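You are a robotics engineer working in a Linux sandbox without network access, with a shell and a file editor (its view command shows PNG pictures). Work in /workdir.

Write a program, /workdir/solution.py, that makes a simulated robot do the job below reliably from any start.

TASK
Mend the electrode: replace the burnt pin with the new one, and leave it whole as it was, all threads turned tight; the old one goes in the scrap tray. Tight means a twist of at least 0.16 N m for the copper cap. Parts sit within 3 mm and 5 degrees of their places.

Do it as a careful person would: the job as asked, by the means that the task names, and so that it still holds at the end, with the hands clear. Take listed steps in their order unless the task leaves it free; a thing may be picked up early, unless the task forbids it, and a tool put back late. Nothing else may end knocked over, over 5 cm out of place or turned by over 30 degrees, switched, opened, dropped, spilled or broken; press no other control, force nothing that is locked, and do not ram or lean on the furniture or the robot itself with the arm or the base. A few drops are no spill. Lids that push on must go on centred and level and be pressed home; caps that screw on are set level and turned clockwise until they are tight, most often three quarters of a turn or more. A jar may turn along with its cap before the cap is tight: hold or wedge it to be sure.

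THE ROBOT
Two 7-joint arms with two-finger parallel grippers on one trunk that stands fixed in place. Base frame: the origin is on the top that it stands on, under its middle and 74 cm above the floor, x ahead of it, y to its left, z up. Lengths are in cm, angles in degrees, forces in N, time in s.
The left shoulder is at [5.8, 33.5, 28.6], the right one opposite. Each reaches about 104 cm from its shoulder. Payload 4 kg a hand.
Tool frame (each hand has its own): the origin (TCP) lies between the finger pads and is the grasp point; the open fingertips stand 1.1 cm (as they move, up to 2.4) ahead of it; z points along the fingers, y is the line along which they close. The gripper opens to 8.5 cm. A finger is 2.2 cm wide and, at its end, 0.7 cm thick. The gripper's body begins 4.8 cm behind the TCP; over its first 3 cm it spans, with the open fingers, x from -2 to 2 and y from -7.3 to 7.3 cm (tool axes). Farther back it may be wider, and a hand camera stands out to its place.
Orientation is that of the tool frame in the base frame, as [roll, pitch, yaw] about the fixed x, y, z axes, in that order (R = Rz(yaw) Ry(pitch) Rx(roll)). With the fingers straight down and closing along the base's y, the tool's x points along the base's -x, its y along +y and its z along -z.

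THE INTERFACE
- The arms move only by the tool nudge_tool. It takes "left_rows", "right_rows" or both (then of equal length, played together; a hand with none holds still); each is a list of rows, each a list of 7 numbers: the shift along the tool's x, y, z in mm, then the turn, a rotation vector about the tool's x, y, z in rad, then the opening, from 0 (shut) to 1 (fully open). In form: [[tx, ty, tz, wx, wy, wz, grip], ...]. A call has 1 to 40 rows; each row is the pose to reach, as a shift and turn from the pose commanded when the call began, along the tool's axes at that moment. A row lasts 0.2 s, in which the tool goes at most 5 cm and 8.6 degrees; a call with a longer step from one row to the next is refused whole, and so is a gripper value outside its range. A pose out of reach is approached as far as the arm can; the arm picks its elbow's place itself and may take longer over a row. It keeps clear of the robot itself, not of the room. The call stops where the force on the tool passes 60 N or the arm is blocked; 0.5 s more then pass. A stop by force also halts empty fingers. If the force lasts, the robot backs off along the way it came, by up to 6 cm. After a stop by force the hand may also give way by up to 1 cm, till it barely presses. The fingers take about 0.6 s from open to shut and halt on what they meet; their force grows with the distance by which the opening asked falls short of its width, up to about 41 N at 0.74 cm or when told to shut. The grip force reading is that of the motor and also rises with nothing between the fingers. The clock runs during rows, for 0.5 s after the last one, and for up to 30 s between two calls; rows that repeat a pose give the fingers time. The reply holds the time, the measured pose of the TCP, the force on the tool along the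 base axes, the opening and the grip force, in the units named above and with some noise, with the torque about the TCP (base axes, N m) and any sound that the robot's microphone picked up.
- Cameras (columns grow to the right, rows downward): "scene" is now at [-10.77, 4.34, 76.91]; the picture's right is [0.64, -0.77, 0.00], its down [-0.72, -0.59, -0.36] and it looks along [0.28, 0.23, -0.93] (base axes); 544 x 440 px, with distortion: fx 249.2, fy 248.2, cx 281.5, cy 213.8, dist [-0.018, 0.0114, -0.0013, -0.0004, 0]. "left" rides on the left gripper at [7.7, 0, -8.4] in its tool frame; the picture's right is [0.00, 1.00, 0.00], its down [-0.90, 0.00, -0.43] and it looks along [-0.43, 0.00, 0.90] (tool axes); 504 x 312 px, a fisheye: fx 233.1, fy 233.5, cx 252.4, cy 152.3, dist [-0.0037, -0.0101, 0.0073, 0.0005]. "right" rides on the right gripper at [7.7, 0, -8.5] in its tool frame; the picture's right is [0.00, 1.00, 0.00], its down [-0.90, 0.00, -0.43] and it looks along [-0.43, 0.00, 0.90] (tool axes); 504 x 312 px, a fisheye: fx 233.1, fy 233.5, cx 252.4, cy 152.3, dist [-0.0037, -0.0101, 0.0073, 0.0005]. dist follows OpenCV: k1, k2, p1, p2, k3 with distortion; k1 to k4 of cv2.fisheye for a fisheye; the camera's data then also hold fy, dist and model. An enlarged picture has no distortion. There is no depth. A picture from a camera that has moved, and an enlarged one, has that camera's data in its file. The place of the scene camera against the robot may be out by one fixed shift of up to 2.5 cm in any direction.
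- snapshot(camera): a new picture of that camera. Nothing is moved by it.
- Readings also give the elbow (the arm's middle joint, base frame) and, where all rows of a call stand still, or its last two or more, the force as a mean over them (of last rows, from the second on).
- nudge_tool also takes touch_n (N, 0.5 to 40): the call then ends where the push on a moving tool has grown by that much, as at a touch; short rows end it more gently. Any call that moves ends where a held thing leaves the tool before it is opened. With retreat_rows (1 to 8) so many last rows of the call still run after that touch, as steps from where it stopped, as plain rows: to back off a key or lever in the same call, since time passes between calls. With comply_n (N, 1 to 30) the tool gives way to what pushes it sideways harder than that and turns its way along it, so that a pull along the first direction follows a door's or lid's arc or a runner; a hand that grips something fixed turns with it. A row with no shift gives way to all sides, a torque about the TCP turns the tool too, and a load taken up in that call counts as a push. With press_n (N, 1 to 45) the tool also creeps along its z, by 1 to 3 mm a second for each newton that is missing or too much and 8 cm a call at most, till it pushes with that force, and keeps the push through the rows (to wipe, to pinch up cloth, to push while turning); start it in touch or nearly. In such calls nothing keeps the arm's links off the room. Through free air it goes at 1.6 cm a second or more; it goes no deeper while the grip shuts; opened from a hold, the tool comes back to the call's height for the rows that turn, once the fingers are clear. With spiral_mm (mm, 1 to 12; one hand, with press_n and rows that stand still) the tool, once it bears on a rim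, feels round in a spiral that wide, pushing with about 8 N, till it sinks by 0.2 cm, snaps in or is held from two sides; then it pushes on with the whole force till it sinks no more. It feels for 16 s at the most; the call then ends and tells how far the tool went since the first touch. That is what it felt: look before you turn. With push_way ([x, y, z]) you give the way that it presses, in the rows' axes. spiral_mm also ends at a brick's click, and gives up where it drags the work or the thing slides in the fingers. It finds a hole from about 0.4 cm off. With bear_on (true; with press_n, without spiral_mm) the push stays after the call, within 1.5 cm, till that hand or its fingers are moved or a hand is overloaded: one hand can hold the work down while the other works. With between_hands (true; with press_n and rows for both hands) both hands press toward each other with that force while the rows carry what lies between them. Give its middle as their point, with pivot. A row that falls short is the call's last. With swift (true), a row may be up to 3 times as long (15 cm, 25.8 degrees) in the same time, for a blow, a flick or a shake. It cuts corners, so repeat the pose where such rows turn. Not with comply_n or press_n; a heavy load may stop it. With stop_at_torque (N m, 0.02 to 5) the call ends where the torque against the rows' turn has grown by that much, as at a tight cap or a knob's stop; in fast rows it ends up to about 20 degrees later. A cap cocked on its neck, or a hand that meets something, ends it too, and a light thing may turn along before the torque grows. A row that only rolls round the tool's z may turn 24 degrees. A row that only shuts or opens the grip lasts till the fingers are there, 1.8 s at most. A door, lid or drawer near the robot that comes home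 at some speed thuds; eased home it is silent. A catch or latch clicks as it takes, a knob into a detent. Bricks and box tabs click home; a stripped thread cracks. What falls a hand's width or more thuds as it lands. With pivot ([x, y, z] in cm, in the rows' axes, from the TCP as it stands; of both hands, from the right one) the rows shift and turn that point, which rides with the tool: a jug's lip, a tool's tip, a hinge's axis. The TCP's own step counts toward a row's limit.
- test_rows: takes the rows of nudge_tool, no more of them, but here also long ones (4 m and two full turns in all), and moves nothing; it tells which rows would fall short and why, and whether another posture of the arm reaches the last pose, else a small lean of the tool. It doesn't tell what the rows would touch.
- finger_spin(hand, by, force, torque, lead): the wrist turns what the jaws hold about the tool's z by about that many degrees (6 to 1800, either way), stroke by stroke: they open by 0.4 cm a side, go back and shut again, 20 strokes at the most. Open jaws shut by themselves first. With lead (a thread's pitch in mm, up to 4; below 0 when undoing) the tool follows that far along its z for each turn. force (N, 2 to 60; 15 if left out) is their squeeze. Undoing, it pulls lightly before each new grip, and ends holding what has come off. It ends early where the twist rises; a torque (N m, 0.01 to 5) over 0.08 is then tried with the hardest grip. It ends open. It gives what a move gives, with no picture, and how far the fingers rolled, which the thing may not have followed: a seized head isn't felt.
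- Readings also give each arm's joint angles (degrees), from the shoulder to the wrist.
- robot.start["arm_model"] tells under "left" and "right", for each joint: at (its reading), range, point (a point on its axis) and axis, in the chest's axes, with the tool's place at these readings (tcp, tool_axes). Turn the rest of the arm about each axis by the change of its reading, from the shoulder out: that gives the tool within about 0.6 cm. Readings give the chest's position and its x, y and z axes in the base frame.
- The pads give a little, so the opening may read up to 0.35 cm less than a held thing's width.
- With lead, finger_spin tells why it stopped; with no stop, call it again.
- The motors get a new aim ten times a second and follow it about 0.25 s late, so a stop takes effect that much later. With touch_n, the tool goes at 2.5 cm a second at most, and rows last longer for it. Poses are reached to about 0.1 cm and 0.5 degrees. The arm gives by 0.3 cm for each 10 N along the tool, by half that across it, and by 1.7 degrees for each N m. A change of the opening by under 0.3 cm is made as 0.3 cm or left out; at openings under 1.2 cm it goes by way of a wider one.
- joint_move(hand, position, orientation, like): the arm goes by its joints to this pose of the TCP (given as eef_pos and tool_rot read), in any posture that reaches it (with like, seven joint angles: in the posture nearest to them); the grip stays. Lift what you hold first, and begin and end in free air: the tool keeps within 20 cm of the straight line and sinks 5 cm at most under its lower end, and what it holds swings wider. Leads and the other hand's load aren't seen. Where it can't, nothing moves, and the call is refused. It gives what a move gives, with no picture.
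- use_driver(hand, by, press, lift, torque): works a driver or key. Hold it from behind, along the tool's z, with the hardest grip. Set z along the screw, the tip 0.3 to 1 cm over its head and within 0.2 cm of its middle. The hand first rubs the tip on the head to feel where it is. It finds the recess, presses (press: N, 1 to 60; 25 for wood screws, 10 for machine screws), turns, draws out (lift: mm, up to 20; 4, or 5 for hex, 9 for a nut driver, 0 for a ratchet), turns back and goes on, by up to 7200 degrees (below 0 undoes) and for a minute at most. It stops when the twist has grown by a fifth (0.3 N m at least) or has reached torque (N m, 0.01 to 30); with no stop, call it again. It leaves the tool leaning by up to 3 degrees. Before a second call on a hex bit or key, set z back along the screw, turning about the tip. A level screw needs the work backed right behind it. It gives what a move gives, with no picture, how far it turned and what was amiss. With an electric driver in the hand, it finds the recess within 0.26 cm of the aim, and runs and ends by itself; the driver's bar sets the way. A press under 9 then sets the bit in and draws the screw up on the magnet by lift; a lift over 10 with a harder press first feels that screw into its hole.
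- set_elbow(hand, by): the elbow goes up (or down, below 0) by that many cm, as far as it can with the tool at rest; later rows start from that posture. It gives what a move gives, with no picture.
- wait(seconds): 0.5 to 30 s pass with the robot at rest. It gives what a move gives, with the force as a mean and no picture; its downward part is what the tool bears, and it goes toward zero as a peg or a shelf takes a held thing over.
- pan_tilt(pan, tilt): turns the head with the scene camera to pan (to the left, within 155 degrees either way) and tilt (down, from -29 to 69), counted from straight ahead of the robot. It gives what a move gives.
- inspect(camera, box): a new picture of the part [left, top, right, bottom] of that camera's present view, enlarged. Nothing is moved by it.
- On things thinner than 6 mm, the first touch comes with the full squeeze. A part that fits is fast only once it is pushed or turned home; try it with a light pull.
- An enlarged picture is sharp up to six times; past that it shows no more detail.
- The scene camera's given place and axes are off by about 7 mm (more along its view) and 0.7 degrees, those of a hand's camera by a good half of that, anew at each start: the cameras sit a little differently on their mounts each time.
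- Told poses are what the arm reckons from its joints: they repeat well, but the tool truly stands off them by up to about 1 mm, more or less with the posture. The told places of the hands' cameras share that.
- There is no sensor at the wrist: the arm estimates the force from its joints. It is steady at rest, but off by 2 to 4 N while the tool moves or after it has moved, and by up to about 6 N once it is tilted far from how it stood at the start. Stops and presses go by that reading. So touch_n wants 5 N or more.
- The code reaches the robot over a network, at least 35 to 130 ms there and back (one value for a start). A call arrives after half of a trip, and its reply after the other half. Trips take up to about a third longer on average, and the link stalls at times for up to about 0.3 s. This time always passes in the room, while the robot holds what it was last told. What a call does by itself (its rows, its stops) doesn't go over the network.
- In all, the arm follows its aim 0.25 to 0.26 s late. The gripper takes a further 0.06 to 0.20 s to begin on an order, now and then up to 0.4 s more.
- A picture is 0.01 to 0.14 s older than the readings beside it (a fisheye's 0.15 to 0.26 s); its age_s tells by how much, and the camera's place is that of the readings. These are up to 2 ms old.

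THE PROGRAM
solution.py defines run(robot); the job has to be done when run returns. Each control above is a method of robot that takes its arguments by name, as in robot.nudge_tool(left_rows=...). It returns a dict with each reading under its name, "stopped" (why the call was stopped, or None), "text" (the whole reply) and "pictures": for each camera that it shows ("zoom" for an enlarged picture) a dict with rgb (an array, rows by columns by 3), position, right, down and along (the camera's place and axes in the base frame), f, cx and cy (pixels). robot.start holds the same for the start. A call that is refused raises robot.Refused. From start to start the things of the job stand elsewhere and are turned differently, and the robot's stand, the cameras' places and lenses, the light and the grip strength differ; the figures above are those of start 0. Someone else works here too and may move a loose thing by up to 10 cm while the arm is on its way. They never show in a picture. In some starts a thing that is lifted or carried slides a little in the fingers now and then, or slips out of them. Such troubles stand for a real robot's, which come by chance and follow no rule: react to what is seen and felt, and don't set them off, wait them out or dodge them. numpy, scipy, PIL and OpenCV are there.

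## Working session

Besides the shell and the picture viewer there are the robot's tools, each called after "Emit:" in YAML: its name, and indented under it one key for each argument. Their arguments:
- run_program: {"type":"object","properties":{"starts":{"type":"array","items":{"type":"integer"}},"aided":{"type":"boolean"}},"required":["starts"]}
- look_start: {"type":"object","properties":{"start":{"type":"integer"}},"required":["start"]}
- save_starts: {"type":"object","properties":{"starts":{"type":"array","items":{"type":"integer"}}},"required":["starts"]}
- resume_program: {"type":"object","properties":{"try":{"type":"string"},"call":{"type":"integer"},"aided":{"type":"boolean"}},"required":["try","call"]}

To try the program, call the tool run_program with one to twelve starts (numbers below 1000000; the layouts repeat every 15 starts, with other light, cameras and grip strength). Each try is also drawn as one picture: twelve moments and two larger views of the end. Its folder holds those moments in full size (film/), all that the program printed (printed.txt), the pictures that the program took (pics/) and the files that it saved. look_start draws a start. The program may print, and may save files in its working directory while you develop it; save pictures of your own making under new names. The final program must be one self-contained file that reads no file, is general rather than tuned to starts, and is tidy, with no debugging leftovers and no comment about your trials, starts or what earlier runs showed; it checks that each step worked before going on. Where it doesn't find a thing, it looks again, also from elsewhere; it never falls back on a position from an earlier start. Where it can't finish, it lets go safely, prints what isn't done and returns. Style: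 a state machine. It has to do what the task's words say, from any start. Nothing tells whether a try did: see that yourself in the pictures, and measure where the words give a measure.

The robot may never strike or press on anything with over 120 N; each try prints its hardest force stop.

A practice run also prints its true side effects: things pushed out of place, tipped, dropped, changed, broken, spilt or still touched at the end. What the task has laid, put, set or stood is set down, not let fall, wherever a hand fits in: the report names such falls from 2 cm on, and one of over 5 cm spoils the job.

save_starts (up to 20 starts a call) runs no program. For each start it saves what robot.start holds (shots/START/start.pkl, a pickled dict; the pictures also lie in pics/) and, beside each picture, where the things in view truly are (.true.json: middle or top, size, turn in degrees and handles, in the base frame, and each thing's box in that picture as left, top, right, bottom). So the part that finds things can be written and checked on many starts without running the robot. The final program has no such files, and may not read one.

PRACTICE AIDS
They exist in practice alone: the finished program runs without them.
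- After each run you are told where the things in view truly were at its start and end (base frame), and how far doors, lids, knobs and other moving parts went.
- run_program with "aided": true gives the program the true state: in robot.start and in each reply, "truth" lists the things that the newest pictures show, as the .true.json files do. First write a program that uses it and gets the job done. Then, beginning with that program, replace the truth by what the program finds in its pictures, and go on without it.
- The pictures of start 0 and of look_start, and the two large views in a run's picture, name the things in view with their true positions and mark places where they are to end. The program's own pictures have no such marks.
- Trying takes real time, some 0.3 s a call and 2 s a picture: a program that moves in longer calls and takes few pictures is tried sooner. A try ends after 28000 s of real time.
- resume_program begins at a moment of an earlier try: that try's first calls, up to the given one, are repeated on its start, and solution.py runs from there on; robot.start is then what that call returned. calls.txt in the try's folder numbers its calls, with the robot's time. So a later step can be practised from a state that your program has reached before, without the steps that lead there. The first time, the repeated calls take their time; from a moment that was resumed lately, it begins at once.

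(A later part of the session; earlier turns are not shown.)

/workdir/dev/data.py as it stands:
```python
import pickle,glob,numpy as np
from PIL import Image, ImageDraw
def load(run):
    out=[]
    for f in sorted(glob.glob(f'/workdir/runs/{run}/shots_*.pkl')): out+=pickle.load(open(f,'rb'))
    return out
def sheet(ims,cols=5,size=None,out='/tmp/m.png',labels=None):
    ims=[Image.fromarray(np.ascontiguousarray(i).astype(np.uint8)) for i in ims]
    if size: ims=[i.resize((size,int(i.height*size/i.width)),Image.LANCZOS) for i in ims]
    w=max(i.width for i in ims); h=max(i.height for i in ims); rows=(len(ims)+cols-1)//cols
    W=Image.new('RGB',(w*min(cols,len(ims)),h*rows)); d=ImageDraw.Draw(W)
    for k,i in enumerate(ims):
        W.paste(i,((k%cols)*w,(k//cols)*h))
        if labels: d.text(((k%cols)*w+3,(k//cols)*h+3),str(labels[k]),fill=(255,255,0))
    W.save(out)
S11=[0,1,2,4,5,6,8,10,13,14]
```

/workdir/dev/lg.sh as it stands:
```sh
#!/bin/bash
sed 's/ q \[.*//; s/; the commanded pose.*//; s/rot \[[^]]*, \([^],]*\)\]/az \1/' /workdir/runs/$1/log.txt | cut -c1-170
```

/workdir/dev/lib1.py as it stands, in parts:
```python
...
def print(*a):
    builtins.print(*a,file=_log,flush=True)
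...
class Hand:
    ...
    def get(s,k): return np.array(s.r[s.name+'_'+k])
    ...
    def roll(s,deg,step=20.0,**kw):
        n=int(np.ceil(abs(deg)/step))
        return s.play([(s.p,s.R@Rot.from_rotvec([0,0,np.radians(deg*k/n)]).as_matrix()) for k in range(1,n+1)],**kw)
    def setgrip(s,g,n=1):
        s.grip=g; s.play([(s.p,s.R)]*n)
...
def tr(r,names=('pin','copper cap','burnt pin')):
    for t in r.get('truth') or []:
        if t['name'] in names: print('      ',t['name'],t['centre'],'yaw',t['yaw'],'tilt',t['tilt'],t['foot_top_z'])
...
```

Emit:
run_program:
  starts: [1,2,3,4,5,7,9,10,11,12]
  aided: true

```text
start 1: the program ran to its end; ended at 223 s after 124 calls; force stops 0; side effects: none; picture: runs/014_start1/film.png
truly, at the start (base frame, cm): pin middle [18.5, 1.3, 2.8], turned -58.0 degrees; copper cap middle [14.5, 8.0, 8.5], turned 90.0 degrees; burnt pin middle [14.5, 8.0, 9.1], turned 90.0 degrees; scrap top [15.5, -8.0, 0.4], turned 90.0 degrees; scrap tray middle [15.5, -8.0, 1.4], turned 90.0 degrees; pin stand middle [16.5, 23.0, 0.8], turned 90.0 degrees
truly, at the end (base frame, cm): pin middle [14.5, 8.0, 9.1], turned -59.0 degrees; copper cap middle [14.5, 8.0, 8.5], turned -25.0 degrees; burnt pin middle [17.1, -8.1, 1.1], turned -95.0 degrees; scrap top [15.5, -8.0, 0.4], turned 90.0 degrees; pin stand middle [16.5, 23.0, 0.8], turned 90.0 degrees; scrap tray middle [15.5, -8.0, 1.4], turned 90.0 degrees; electrode leaflet middle [-21.8, 4.2, 13.3], turned 99.0 degrees

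start 2: the program ran to its end; ended at 210 s after 124 calls; force stops 0; side effects: none; picture: runs/014_start2/film.png
truly, at the start (base frame, cm): pin middle [19.6, 3.3, 2.8], turned -126.0 degrees; copper cap middle [14.5, 8.0, 8.5], turned 90.0 degrees; burnt pin middle [14.5, 8.0, 9.1], turned 90.0 degrees; scrap top [15.5, -8.0, 0.4], turned 90.0 degrees; scrap tray middle [15.5, -8.0, 1.4], turned 90.0 degrees; pin stand middle [16.5, 23.0, 0.8], turned 90.0 degrees
truly, at the end (base frame, cm): pin middle [14.5, 8.0, 9.1], turned -127.0 degrees; copper cap middle [14.5, 8.0, 8.5], turned -24.0 degrees; burnt pin middle [16.9, -7.5, 1.1], turned -87.0 degrees; scrap top [15.5, -8.0, 0.4], turned 90.0 degrees; pin stand middle [16.5, 23.0, 0.8], turned 90.0 degrees; scrap tray middle [15.5, -8.0, 1.4], turned 90.0 degrees; electrode leaflet middle [-22.1, 11.3, 13.3], turned 84.0 degrees

start 3: the program ran to its end; ended at 202 s after 120 calls; force stops 0; side effects: none; picture: runs/014_start3/film.png
truly, at the start (base frame, cm): pin middle [23.6, 20.3, 2.8], turned 145.0 degrees; copper cap middle [14.5, 8.0, 8.5], turned 90.0 degrees; burnt pin middle [14.5, 8.0, 9.1], turned 90.0 degrees; scrap top [15.5, -8.0, 0.4], turned 90.0 degrees; scrap tray middle [15.5, -8.0, 1.4], turned 90.0 degrees; pin stand middle [16.5, 23.0, 0.8], turned 90.0 degrees
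truly, at the end (base frame, cm): pin middle [14.5, 8.0, 9.1], turned 145.0 degrees; copper cap middle [14.5, 8.0, 8.6], turned 108.0 degrees; burnt pin middle [16.0, -8.1, 1.1], turned -92.0 degrees; scrap top [15.5, -8.0, 0.4], turned 90.0 degrees; pin stand middle [16.5, 23.0, 0.8], turned 90.0 degrees; scrap tray middle [15.5, -8.0, 1.4], turned 90.0 degrees; electrode leaflet middle [-18.9, 8.5, 13.3], turned 97.0 degrees

start 4: the program ran to its end; ended at 233 s after 126 calls; force stops 0; side effects: none; picture: runs/014_start4/film.png
truly, at the start (base frame, cm): pin middle [22.0, 20.7, 2.8], turned -50.0 degrees; copper cap middle [14.5, 18.0, 8.5], turned 90.0 degrees; burnt pin middle [14.5, 18.0, 9.1], turned 90.0 degrees; scrap top [15.5, 2.0, 0.4], turned 90.0 degrees; scrap tray middle [15.5, 2.0, 1.4], turned 90.0 degrees; pin stand middle [16.5, 33.0, 0.8], turned 90.0 degrees
truly, at the end (base frame, cm): pin middle [14.5, 18.0, 9.1], turned -50.0 degrees; copper cap middle [14.5, 18.0, 8.5], turned -30.0 degrees; burnt pin middle [17.3, 1.9, 1.1], turned -91.0 degrees; scrap top [15.5, 2.0, 0.4], turned 90.0 degrees; pin stand middle [16.5, 33.0, 0.8], turned 90.0 degrees; scrap tray middle [15.5, 2.0, 1.4], turned 90.0 degrees; electrode leaflet middle [-15.8, 26.8, 13.3], turned 85.0 degrees

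start 5: the program ran to its end; ended at 231 s after 124 calls; force stops 0; side effects: none; picture: runs/014_start5/film.png
truly, at the start (base frame, cm): pin middle [14.4, 17.8, 2.8], turned -66.0 degrees; copper cap middle [19.5, 23.0, 8.5], turned 90.0 degrees; burnt pin middle [19.5, 23.0, 9.1], turned 90.0 degrees; scrap top [20.5, 7.0, 0.4], turned 90.0 degrees; pin stand middle [21.5, 38.0, 0.8], turned 90.0 degrees; scrap tray middle [20.5, 7.0, 1.4], turned 90.0 degrees
truly, at the end (base frame, cm): pin middle [19.5, 23.0, 9.1], turned -67.0 degrees; copper cap middle [19.5, 23.0, 8.5], turned 90.0 degrees; burnt pin middle [21.8, 6.9, 1.1], turned -92.0 degrees; scrap top [20.5, 7.0, 0.4], turned 90.0 degrees; pin stand middle [21.5, 38.0, 0.8], turned 90.0 degrees; scrap tray middle [20.5, 7.0, 1.4], turned 90.0 degrees; electrode leaflet middle [-15.6, 32.9, 13.3], turned 76.0 degrees

start 7: the program ran to its end; ended at 218 s after 124 calls; force stops 0; side effects: none; picture: runs/014_start7/film.png
truly, at the start (base frame, cm): pin middle [22.3, 24.8, 2.8], turned 105.0 degrees; copper cap middle [14.5, 18.0, 8.5], turned 90.0 degrees; burnt pin middle [14.5, 18.0, 9.1], turned 90.0 degrees; scrap top [15.5, 2.0, 0.4], turned 90.0 degrees; scrap tray middle [15.5, 2.0, 1.4], turned 90.0 degrees; pin stand middle [16.5, 33.0, 0.8], turned 90.0 degrees
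truly, at the end (base frame, cm): pin middle [14.5, 18.0, 9.1], turned 105.0 degrees; copper cap middle [14.5, 18.0, 8.5], turned 93.0 degrees; burnt pin middle [16.1, 2.2, 1.1], turned -89.0 degrees; scrap top [15.5, 2.0, 0.4], turned 90.0 degrees; pin stand middle [16.5, 33.0, 0.8], turned 90.0 degrees; scrap tray middle [15.5, 2.0, 1.4], turned 90.0 degrees; electrode leaflet middle [-21.8, 12.9, 13.3], turned 105.0 degrees

start 9: the program ran to its end; ended at 230 s after 131 calls; force stops 0; side effects: none; picture: runs/014_start9/film.png
truly, at the start (base frame, cm): pin middle [23.1, 9.2, 2.8], turned -101.0 degrees; copper cap middle [14.5, 18.0, 8.5], turned 90.0 degrees; burnt pin middle [14.5, 18.0, 9.1], turned 90.0 degrees; scrap top [15.5, 2.0, 0.4], turned 90.0 degrees; scrap tray middle [15.5, 2.0, 1.4], turned 90.0 degrees; pin stand middle [16.5, 33.0, 0.8], turned 90.0 degrees
truly, at the end (base frame, cm): pin middle [14.5, 18.0, 9.1], turned -99.0 degrees; copper cap middle [14.5, 18.0, 8.5], turned -150.0 degrees; burnt pin middle [17.3, 2.1, 1.1], turned -88.0 degrees; scrap top [15.5, 2.0, 0.4], turned 90.0 degrees; pin stand middle [16.5, 33.0, 0.8], turned 90.0 degrees; scrap tray middle [15.5, 2.0, 1.4], turned 90.0 degrees; electrode leaflet middle [-14.3, 27.8, 13.3], turned 91.0 degrees

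start 10: the program ran to its end; ended at 192 s after 117 calls; force stops 0; side effects: none; picture: runs/014_start10/film.png
truly, at the start (base frame, cm): pin middle [24.2, 19.8, 2.8], turned -9.0 degrees; copper cap middle [19.5, 23.0, 8.5], turned 90.0 degrees; burnt pin middle [19.5, 23.0, 9.1], turned 90.0 degrees; scrap top [20.5, 7.0, 0.4], turned 90.0 degrees; scrap tray middle [20.5, 7.0, 1.4], turned 90.0 degrees; pin stand middle [21.5, 38.0, 0.8], turned 90.0 degrees
truly, at the end (base frame, cm): pin middle [19.5, 23.0, 9.1], turned -18.0 degrees; copper cap middle [19.5, 23.0, 8.7], turned -43.0 degrees; burnt pin middle [22.1, 6.9, 1.1], turned -91.0 degrees; scrap top [20.5, 7.0, 0.4], turned 90.0 degrees; pin stand middle [21.5, 38.0, 0.8], turned 90.0 degrees; scrap tray middle [20.5, 7.0, 1.4], turned 90.0 degrees; electrode leaflet middle [-12.2, 28.2, 13.3], turned 84.0 degrees

start 11: the program ran to its end; ended at 222 s after 125 calls; force stops 0; side effects: none; picture: runs/014_start11/film.png
truly, at the start (base frame, cm): pin middle [19.5, 14.0, 2.8], turned 67.0 degrees; copper cap middle [14.5, 8.0, 8.5], turned 90.0 degrees; burnt pin middle [14.5, 8.0, 9.1], turned 90.0 degrees; scrap top [15.5, -8.0, 0.4], turned 90.0 degrees
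truly, at the end (base frame, cm): pin middle [14.5, 8.0, 9.1], turned 67.0 degrees; copper cap middle [14.5, 8.0, 8.5], turned -30.0 degrees; burnt pin middle [17.2, -7.9, 1.1], turned -90.0 degrees; scrap top [15.5, -8.0, 0.4], turned 90.0 degrees; pin stand middle [16.5, 23.0, 0.8], turned 90.0 degrees; scrap tray middle [15.5, -8.0, 1.4], turned 90.0 degrees; electrode leaflet middle [-18.7, 20.7, 13.3], turned 88.0 degrees

start 12: the program ran to its end; ended at 89 s after 35 calls; force stops 0; side effects: none; picture: runs/014_start12/film.png
truly, at the start (base frame, cm): pin middle [23.1, 13.6, 2.8], turned 136.0 degrees; copper cap middle [14.5, 18.0, 8.5], turned 90.0 degrees; burnt pin middle [14.5, 18.0, 9.1], turned 90.0 degrees; scrap top [15.5, 2.0, 0.4], turned 90.0 degrees; scrap tray middle [15.5, 2.0, 1.4], turned 90.0 degrees
truly, at the end (base frame, cm): pin middle [23.1, 13.6, 2.8], turned 136.0 degrees; copper cap middle [14.7, 17.9, 9.6], turned 93.0 degrees; burnt pin middle [14.6, 17.9, 9.1], turned 91.0 degrees; scrap top [15.5, 2.0, 0.4], turned 90.0 degrees; pin stand middle [16.5, 33.0, 0.8], turned 90.0 degrees; scrap tray middle [15.5, 2.0, 1.4], turned 90.0 degrees; electrode leaflet middle [-12.5, 27.0, 13.3], turned 90.0 degrees
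LOST at capheld
```

```bash
cd /workdir; dev/lg.sh 014_start12 | tail -12; echo ----; dev/lg.sh 014_start1 | sed -n '/LOOK capgrip/,$p' | grep -v "^       [pb]" | cut -c1-150; cat > dev/slides.py <<'EOF'
import sys,numpy as np
from data import load
for run in sys.argv[1:]:
    out=[]
    for p in load(run):
        n={'cap':'copper cap','old':'burnt pin','new':'pin'}.get(p['tag'][:3])
        if n and p['tag'][3:] in('held','grip') and p['truth']:
            t=[t for t in p['truth'] if t['name']==n]
            if t: d=np.array(t[0]['centre'])-p['tcp']; out.append(f"{p['tag'][0]}{p['tag'][3]}({np.hypot(d[0],d[1]):.1f},{d[2]:.1f},{t[0]['tilt']})")
    print(run,' '.join(out))
EOF
cd dev; python3 slides.py $(cd ../runs; ls -d 014*)
```

```text
pg t 77.1 p [14.46, 18.0, 9.85] az 120.2 F [-2.3, -0.6, -9.0] T [0.05, 0.02, 0.07] w 3.0 gf 37.8
pull 7 -8.2 0.06
pg t 79.9 p [14.44, 18.0, 9.86] az -0.3 F [0.0, 0.7, 0.4] T [-0.28, -0.13, 0.11] w 4.44 gf 0.0
go t 81.5 p [14.49, 18.01, 9.85] az -0.2 F [-0.2, -1.7, 2.6] T [-0.22, -0.02, 0.04] w 3.0 gf 38.2
pg t 84.1 p [14.57, 18.02, 10.21] az 119.7 F [0.2, 0.1, -2.5] T [-0.16, 0.02, -0.04] w 3.0 gf 37.6
pull 8 -5.1 0.36
go t 86.5 p [14.52, 18.09, 16.68] az 119.7 F [1.0, -2.4, -1.9] T [0.23, 0.19, 0.02] w 0.0 gf 30.7
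   >> stopped in row 10 (right hand): the held thing left the tool
LOOK LOST tcp [14.52 18.09 16.68]
       pin [23.1, 13.6, 2.8] yaw 136.0 tilt 0 [0.0, 5.6]
       copper cap [14.7, 17.9, 9.6] yaw 93.0 tilt 4 [7.7, 11.5]
       burnt pin [14.6, 17.9, 9.1] yaw 91.0 tilt 4 [6.3, 12.0]
----
LOOK capgrip tcp [23.05 15.12  2.73]
       copper cap [22.9, 15.2, 1.8] yaw 1.0 tilt 0 [0.0, 3.5]
go t 149.9 p [22.95, 15.12, 17.02] az 30.2 F [1.1, 0.8, -1.1] T [-0.16, 0.27, -0.07] w 3.01 gf 33.5
LOOK capheld tcp [22.95 15.12 17.02]
       copper cap [22.9, 15.2, 16.0] yaw 0.0 tilt 0 [14.3, 17.8]
go t 153.0 p [14.48, 8.03, 16.93] az 119.9 F [1.7, 0.4, -0.5] T [-0.04, 0.23, 0.03] w 3.01 gf 33.8
LOOK capheld tcp [14.48  8.03 16.93]
       copper cap [14.4, 8.1, 16.0] yaw 90.0 tilt 1 [14.2, 17.8]
off [ 0.08 -0.07  2.68]
go t 154.5 p [14.47, 8.01, 15.26] az 119.9 F [0.3, 1.7, -1.1] T [-0.24, -0.01, 0.07] w 3.01 gf 33.5
go t 158.7 p [14.5, 7.99, 10.6] az 119.9 F [1.3, 1.6, 0.5] T [-0.33, 0.27, -0.07] w 3.01 gf 34.0
   >> stopped in row 18 (right hand): the force on the tool changed by as much as was asked
LOOK capon tcp [14.5   7.99 10.6 ]
       copper cap [14.3, 8.1, 9.6] yaw 90.0 tilt 1 [7.9, 11.4]
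go t 159.9 p [14.53, 8.0, 10.6] az 119.8 F [1.3, 1.5, 0.3] T [-0.28, 0.29, -0.07] w 3.01 gf 33.8
pg t 162.1 p [14.47, 8.04, 10.5] az -0.1 F [2.5, 1.9, 0.3] T [-0.55, 0.17, -0.08] w 3.01 gf 33.7
LOOK screw tcp [14.47  8.04 10.5 ]
       copper cap [14.4, 8.0, 9.5] yaw -30.0 tilt 0 [7.7, 11.2]
pg t 166.1 p [14.54, 8.1, 10.55] az 120.0 F [3.0, 2.8, 0.0] T [-0.15, 0.13, -0.01] w 3.01 gf 34.0
pg t 168.3 p [14.76, 8.06, 10.54] az -0.1 F [5.2, 0.5, 2.8] T [-0.28, 0.1, 0.03] w 3.01 gf 33.6
LOOK screw tcp [14.76  8.06 10.54]
       copper cap [14.5, 8.0, 8.9] yaw -150.0 tilt 0 [7.1, 10.6]
pg t 172.3 p [14.56, 8.05, 10.48] az 119.9 F [4.1, 2.8, 0.9] T [-0.31, 0.12, -0.02] w 3.01 gf 33.8
pg t 174.5 p [14.71, 8.04, 10.49] az -0.3 F [4.9, 0.9, 3.2] T [-0.38, 0.33, -0.03] w 3.01 gf 34.2
pg t 178.6 p [14.57, 8.04, 10.44] az 119.9 F [1.7, 0.7, 1.0] T [-0.1, 0.03, 0.1] w 3.01 gf 34.1
pg t 180.8 p [14.71, 8.05, 10.46] az -0.1 F [5.8, 3.3, 1.8] T [-0.51, 0.33, 0.06] w 3.01 gf 34.2
pg t 184.5 p [14.56, 8.06, 10.4] az 120.2 F [1.0, 3.2, -0.1] T [-0.26, -0.17, -0.07] w 3.01 gf 34.3
pg t 187.5 p [14.69, 8.09, 10.4] az 0.0 F [4.6, 2.9, 2.0] T [-0.28, 0.09, 0.11] w 3.01 gf 33.6
pg t 191.5 p [14.55, 8.08, 10.34] az 120.3 F [3.5, 1.8, 0.7] T [0.0, 0.31, 0.08] w 3.01 gf 34.1
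pg t 193.6 p [14.74, 8.06, 10.34] az 0.1 F [6.0, 3.9, 0.6] T [-0.42, 0.29, 0.0] w 3.01 gf 33.7
pg t 197.8 p [14.57, 8.07, 10.29] az 120.3 F [2.8, 3.4, -0.3] T [-0.32, 0.0, -0.15] w 3.01 gf 33.8
pg t 200.4 p [14.73, 8.06, 10.27] az -0.1 F [5.5, 0.3, 4.2] T [-0.24, 0.25, 0.06] w 3.01 gf 33.9
pg t 204.2 p [14.55, 8.08, 10.25] az 119.9 F [3.6, 1.7, -0.1] T [-0.17, 0.25, 0.03] w 3.01 gf 34.0
pg t 206.3 p [14.72, 8.05, 10.28] az 0.1 F [4.3, 2.5, 0.9] T [-0.51, 0.16, -0.01] w 3.01 gf 33.5
pg t 210.2 p [14.54, 8.09, 10.23] az 120.4 F [2.7, 2.9, -0.6] T [-0.18, 0.06, -0.03] w 3.01 gf 34.3
pg t 212.3 p [14.76, 8.06, 10.24] az -0.2 F [5.7, 1.3, 2.7] T [-0.51, 0.02, 0.06] w 3.01 gf 34.0
pg t 216.4 p [14.57, 8.08, 10.16] az 120.3 F [4.3, 3.4, 0.0] T [-0.29, 0.18, -0.11] w 3.01 gf 33.2
pg t 219.2 p [14.72, 8.08, 10.13] az 5.2 F [1.4, 2.0, 0.2] T [-0.42, 0.19, -0.32] w 3.01 gf 33.2
   >> stopped in row 7 (right hand): the torque grew by the amount asked
LOOK screw tcp [14.72  8.08 10.13]
       copper cap [14.5, 8.0, 8.5] yaw -25.0 tilt 0 [6.7, 10.2]
go t 220.7 p [14.72, 8.08, 10.13] az 5.2 F [1.4, 2.4, 0.4] T [-0.4, 0.2, -0.33] w 3.01 gf 33.7
go t 221.7 p [14.72, 8.07, 10.12] az 5.7 F [3.0, 2.5, 0.5] T [-0.46, 0.41, 0.05] w 5.15 gf 0.0
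go t 223.1 p [14.44, 7.94, 20.01] az 5.7 F [1.1, 2.1, -0.9] T [-0.31, 0.01, -0.06] w 5.15 gf 0.1
LOOK end tcp [14.44  7.94 20.01]
       copper cap [14.5, 8.0, 8.5] yaw -25.0 tilt 0 [6.7, 10.2]
014_start1 ch(0.2,-0.8,0) ch(0.1,-0.9,0) ch(0.1,-0.9,0) og(0.0,-2.4,0) oh(0.0,-2.3,0) oh(0.3,-2.4,1) oh(1.6,-1.7,40) ng(0.0,-2.4,0) nh(0.0,-2.4,0) nh(0.1,-2.4,0) cg(0.2,-0.9,0) ch(0.1,-1.0,0) ch(0.1,-0.9,1)
014_start10 ch(0.0,-1.3,0) ch(0.1,-1.3,0) ch(0.0,-1.3,0) og(0.0,-2.4,0) oh(0.0,-2.4,0) oh(0.0,-2.4,1) oh(1.5,-1.8,40) ng(0.1,-2.3,0) nh(0.1,-2.4,0) nh(0.0,-2.3,0) cg(0.1,-0.9,0) ch(0.1,-0.9,0) ch(0.1,-0.9,0)
014_start11 ch(0.1,-1.0,0) ch(0.1,-0.9,0) ch(0.1,-1.0,0) og(0.0,-2.3,0) oh(0.0,-2.3,0) oh(0.1,-2.3,0) oh(1.6,-1.7,40) ng(0.0,-2.3,0) nh(0.0,-2.3,0) nh(0.0,-2.3,0) cg(0.1,-0.9,0) ch(0.1,-1.0,0) ch(0.1,-1.0,1)
014_start12 
014_start2 ch(0.1,-1.0,1) ch(0.1,-1.2,0) ch(0.1,-1.6,0) og(0.0,-2.3,0) oh(0.1,-2.3,0) oh(0.0,-2.3,0) oh(1.4,-1.8,40) ng(0.0,-2.3,0) nh(0.0,-2.4,0) nh(0.0,-2.3,1) cg(0.0,-1.0,0) ch(0.1,-1.0,0) ch(0.1,-1.0,0)
014_start3 ch(0.0,-1.1,0) ch(0.0,-1.1,0) ch(0.0,-1.0,0) og(0.1,-2.4,0) oh(0.1,-2.3,0) oh(0.1,-2.3,1) oh(1.5,-1.8,40) ng(0.1,-2.4,0) nh(0.1,-2.4,0) nh(0.1,-2.4,0) cg(0.1,-1.0,0) ch(0.1,-1.0,0) ch(0.0,-1.0,0)
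014_start4 ch(0.1,-1.0,1) ch(0.1,-1.0,0) ch(0.1,-1.0,0) og(0.1,-2.4,1) oh(0.0,-2.4,1) oh(0.0,-2.4,1) oh(1.4,-1.8,40) ng(0.0,-2.4,0) nh(0.1,-2.3,0) nh(0.0,-2.4,0) cg(0.0,-1.0,0) ch(0.0,-1.0,0) ch(0.1,-1.0,1)
014_start5 ch(0.1,-1.1,0) ch(0.2,-1.2,0) ch(0.1,-1.1,0) og(0.0,-2.4,1) oh(0.1,-2.4,1) oh(0.1,-2.4,1) oh(1.5,-1.8,40) ng(0.0,-2.4,0) nh(0.0,-2.4,0) nh(0.1,-2.4,0) cg(0.1,-0.9,0) ch(0.0,-0.9,0) ch(0.0,-1.0,0)
014_start7 ch(0.1,-1.1,1) ch(0.1,-1.0,0) ch(0.1,-1.0,0) og(0.0,-2.4,1) oh(0.0,-2.4,1) oh(0.1,-2.4,1) oh(1.4,-1.9,40) ng(0.1,-2.4,0) nh(0.1,-2.4,0) nh(0.1,-2.4,0) cg(0.0,-1.0,0) ch(0.1,-1.0,0) ch(0.0,-1.0,0)
014_start9 ch(0.0,-1.0,0) ch(0.1,-1.0,0) ch(0.1,-1.0,0) og(0.0,-2.4,0) oh(0.0,-2.4,0) oh(0.0,-2.3,1) oh(1.5,-1.8,40) ng(0.1,-2.4,1) nh(0.1,-2.4,1) nh(0.1,-2.4,1) cg(0.0,-0.9,0) ch(0.1,-1.0,0) ch(0.1,-1.2,1)
```

```bash
cd /workdir; for s in 3 10; do dev/lg.sh 014_start$s | sed -n '/LOOK capon/,$p' | grep -v "^       [pb]" | grep -v "az 1[12][0-9]\..*" | cut -c1-120 | tail -14; echo; done; grep -n "216.[0-9] s\|212.[0-9] s" runs/014_start1/calls.txt; cat dev/lib1.py > solution.py; cat >> solution.py <<'EOF'
def run(robot):
    A=Hand(robot,'right')
    A.roll(85); A.setgrip(0.0,3)
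    for k in range(26):
        A.roll(3,); A.setgrip(0.0,3)
        if k%3==2: tr(robot.snapshot(camera='right'),('copper cap',))
    A.setgrip(0.6); tr(robot.snapshot(camera='right'),('copper cap',))
EOF
```

```text
LOOK screw tcp [14.43  8.08  9.84]
       copper cap [14.5, 8.0, 8.8] yaw -150.0 tilt 0 [7.1, 10.6]
pg t 178.9 p [14.5, 8.08, 9.84] az -0.1 F [1.0, 1.9, 1.8] T [-0.01, -0.04, 0.15] w 3.0 gf 38.7
pg t 184.7 p [14.45, 8.07, 9.73] az -0.3 F [2.4, 2.5, 0.4] T [-0.18, 0.08, 0.02] w 3.0 gf 38.8
pg t 190.8 p [14.47, 8.09, 9.69] az -0.2 F [1.4, 2.9, 4.7] T [-0.24, 0.05, 0.03] w 3.0 gf 38.5
pg t 198.3 p [14.42, 8.04, 9.66] az 18.3 F [1.6, 1.2, 1.7] T [-0.12, -0.2, 0.15] w 3.0 gf 38.5
   >> stopped in row 7 (right hand): the torque grew by the amount asked
LOOK screw tcp [14.42  8.04  9.66]
       copper cap [14.5, 8.0, 8.6] yaw 108.0 tilt 0 [6.9, 10.4]
go t 199.8 p [14.42, 8.04, 9.66] az 18.3 F [1.1, 0.7, 1.2] T [-0.13, -0.17, 0.15] w 3.0 gf 39.2
go t 200.8 p [14.42, 8.04, 9.66] az 18.3 F [0.8, 0.5, 1.0] T [-0.09, -0.17, 0.18] w 5.15 gf 0.1
go t 202.2 p [14.55, 8.01, 19.99] az 18.3 F [1.6, 0.4, 0.5] T [-0.05, 0.0, 0.13] w 5.15 gf 0.2
LOOK end tcp [14.55  8.01 19.99]
       copper cap [14.5, 8.0, 8.6] yaw 108.0 tilt 0 [6.9, 10.4]

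pg t 170.8 p [19.44, 23.01, 9.74] az -0.2 F [-3.7, -2.3, 0.3] T [0.2, -0.32, 0.11] w 3.01 gf 42.2
LOOK screw tcp [19.44 23.01  9.74]
       copper cap [19.5, 23.0, 8.8] yaw -150.0 tilt 0 [7.1, 10.6]
pg t 177.1 p [19.43, 23.01, 9.72] az 0.2 F [-2.1, 0.2, 3.2] T [0.04, 0.2, -0.04] w 3.01 gf 42.1
pg t 183.1 p [19.43, 23.0, 9.64] az 0.0 F [-3.4, -1.8, 1.3] T [-0.04, -0.16, -0.08] w 3.01 gf 41.8
pg t 188.2 p [19.51, 22.93, 9.62] az 107.3 F [-1.3, -0.1, 0.6] T [-0.07, -0.06, -0.2] w 3.01 gf 42.4
   >> stopped in row 3 (right hand): the torque grew by the amount asked
LOOK screw tcp [19.51 22.93  9.62]
       copper cap [19.5, 23.0, 8.7] yaw -43.0 tilt 0 [7.0, 10.5]
go t 189.6 p [19.51, 22.93, 9.62] az 107.4 F [-0.7, 0.2, 0.2] T [-0.04, -0.06, -0.2] w 3.01 gf 42.1
go t 190.6 p [19.51, 22.93, 9.62] az 107.4 F [-0.6, -0.1, 0.1] T [0.07, -0.1, -0.05] w 5.17 gf 0.1
go t 192.0 p [19.51, 23.02, 20.1] az 107.4 F [-1.3, 0.6, -1.1] T [-0.15, -0.29, -0.12] w 5.17 gf 0.0
LOOK end tcp [19.51 23.02 20.1 ]
       copper cap [19.5, 23.0, 8.7] yaw -43.0 tilt 0 [7.0, 10.5]

117:117 212.3 s nudge_tool
118:118 216.4 s nudge_tool
```

```bash
cd /workdir; ls; ls dev runs | head -100; cat dev/lib1.py
```

```text
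dev
pics
runs
shots
solution.py
start0
dev:
aided1.py
data.py
lg.sh
lib0.py
lib1.py
mont.py
slides.py

runs:
002_start1
003_start0
005_start0
006_start0
007_start0
008_start0
009_start0
010_start0
011_start0
011_start1
011_start10
011_start13
011_start14
011_start2
011_start4
011_start5
011_start6
011_start8
012_start0
013_start0
014_start1
014_start10
014_start11
014_start12
014_start2
014_start3
014_start4
014_start5
014_start7
014_start9
import numpy as np, pickle, builtins
_log=open('log.txt','w')
def print(*a):
    builtins.print(*a,file=_log,flush=True)
from scipy.spatial.transform import Rotation as Rot

def rot_of(rpy): return Rot.from_euler('xyz', rpy, degrees=True).as_matrix()
def wrap(a): return (a+180.0)%360.0-180.0
def orient(az, swing=(0.0,0.0)):
    a=np.radians(az)
    R=np.array([[np.cos(a),np.sin(a),0],[np.sin(a),-np.cos(a),0],[0,0,-1.0]])
    return Rot.from_rotvec(np.radians([swing[0],swing[1],0])).as_matrix()@R
def split(R):
    ax=np.cross([0,0,-1.0],R[:,2]); n=np.linalg.norm(ax)
    sw=ax/max(n,1e-12)*np.arctan2(n,-R[2,2])
    x=Rot.from_rotvec(-sw).as_matrix()@R[:,0]
    return np.degrees(np.arctan2(x[1],x[0])), np.degrees(sw[:2])
def lean(az,deg):
    R=orient(az)
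    return Rot.from_rotvec(R[:,1]*np.radians(deg)).as_matrix()@R

class Hand:
    def __init__(s, robot, name):
        s.robot=robot; s.name=name; s.r=robot.start
        s.grip=min(1.0,s.r[name+'_grip_width']/8.5)
        if s.r[name+'_gripper_force']>10: s.grip=0.0
        s.base=np.array([6.0,33.0 if name=='left' else -33.0]); s.sign=-1 if name=='left' else 1
        s.sync(); s.shots=[]
    def get(s,k): return np.array(s.r[s.name+'_'+k])
    def sync(s): s.p=s.get('eef_pos').astype(float); s.R=rot_of(s.get('tool_rot'))
    def radial(s,p): return np.degrees(np.arctan2(p[1]-s.base[1],p[0]-s.base[0]))
    def show(s,tag=''):
        h=s.name; r=s.r
        print(tag,'t',r['clock'],'p',r[h+'_eef_pos'],'rot',r[h+'_tool_rot'],'F',r[h+'_force'],'T',r[h+'_torque'],'w',r[h+'_grip_width'],'gf',r[h+'_gripper_force'],'q',r[h+'_joint angles'])
        extra=[l for l in r['text'].split('\n') if not l.startswith(('left_','right_','clock','chest','head')) and 'joints allow' not in l]
        if extra: print('   >>',' | '.join(extra))
    def poses(s,p,R,step,turn):
        az0,sw0=split(s.R); az1,sw1=split(R)
        j=s.get('joint angles')[6]*s.sign
        want=az0-j+wrap(s.radial(p)-s.radial(s.p))
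        az1=want+wrap(az1-want)
        n=int(max(1,np.ceil(np.linalg.norm(p-s.p)/step-1e-6),np.ceil((abs(az1-az0)+np.linalg.norm(sw1-sw0))/turn-1e-6)))
        return [(s.p+(p-s.p)*k/n,orient(az0+(az1-az0)*k/n,sw0+(sw1-sw0)*k/n)) for k in range(1,n+1)]
    def play(s,poses,**kw):
        rows=[[*(s.R.T@(p-s.p)*10).tolist(),*Rot.from_matrix(s.R.T@R).as_rotvec().tolist(),s.grip] for p,R in poses]
        s.r=s.robot.nudge_tool(**{s.name+'_rows':rows},**kw); s.show('go')
        s.p,s.R=poses[-1]
        if s.r['stopped'] or 'out of reach' in s.r['text'] or 'press_n' in kw:
            s.sync(); return False
        return True
    def go(s,p,R=None,step=4.5,turn=8.3,grip=None,hold=1,**kw):
        if grip is not None: s.grip=grip
        ps=s.poses(np.array(p,float),s.R if R is None else R,step,turn)
        ps+=[ps[-1]]*hold
        while ps:
            n=len(ps) if len(ps)<=21 or turn<4 and len(ps)<=40 or R is None and len(ps)<=40 else 19
            if not s.play(ps[:n],**kw): return False
            ps=ps[n:]
        return True
    def roll(s,deg,step=20.0,**kw):
        n=int(np.ceil(abs(deg)/step))
        return s.play([(s.p,s.R@Rot.from_rotvec([0,0,np.radians(deg*k/n)]).as_matrix()) for k in range(1,n+1)],**kw)
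    def setgrip(s,g,n=1):
        s.grip=g; s.play([(s.p,s.R)]*n)
    def call(s,name,**kw):
        s.r=getattr(s.robot,name)(**kw); s.show(name); s.sync(); return s.r
    def ready(s,p,az):
        R=orient(az); rad=s.radial(p)
        like=[s.sign*rad,20,0,90,0,70,s.sign*wrap(az-rad)]
        try:
            s.call('joint_move',hand=s.name,position=list(p),orientation=Rot.from_matrix(R).as_euler('xyz',degrees=True).tolist(),like=[float(v) for v in like])
        except s.robot.Refused as e:
            print('REFUSED',e); s.go(p,R)
    def keep(s,r,tag,key):
        pic=dict(r['pictures'][key]); pic.update(tag=tag,hand=s.name,tcp=s.get('eef_pos'),rot=s.get('tool_rot'),width=s.get('grip_width'),truth=r.get('truth'))
        s.shots.append(pic); return pic
    def snap(s,tag):
        s.full=s.keep(s.robot.snapshot(camera=s.name),tag,s.name); return s.full
    def zoom(s,tag,box):
        return s.keep(s.robot.inspect(camera=s.name,box=[int(round(v)) for v in box]),tag,'zoom')
    def zoom_at(s,tag,P,half):
        R=rot_of(s.get('tool_rot')); c=s.get('eef_pos')+R@[7.7,0,-8.45]
        v=R.T@(np.array(P)-c); x,y,z=v[1],-0.902*v[0]-0.431*v[2],-0.431*v[0]+0.902*v[2]
        r=np.hypot(x,y); th=np.arctan2(r,z)
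        u,w=252.4+233*th*x/r,152.3+233*th*y/r; h=max(30,233*half/np.linalg.norm(v))
        return s.zoom(tag,[max(0,u-h),max(0,w-h),min(504,u+h),min(312,w+h)])
    def dump(s): pickle.dump(s.shots,open('shots_%s.pkl'%s.name,'wb'))
def tr(r,names=('pin','copper cap','burnt pin')):
    for t in r.get('truth') or []:
        if t['name'] in names: print('      ',t['name'],t['centre'],'yaw',t['yaw'],'tilt',t['tilt'],t['foot_top_z'])
def where(r,name):
    return np.array([t['centre'] for t in r['truth'] if t['name']==name][0])
```

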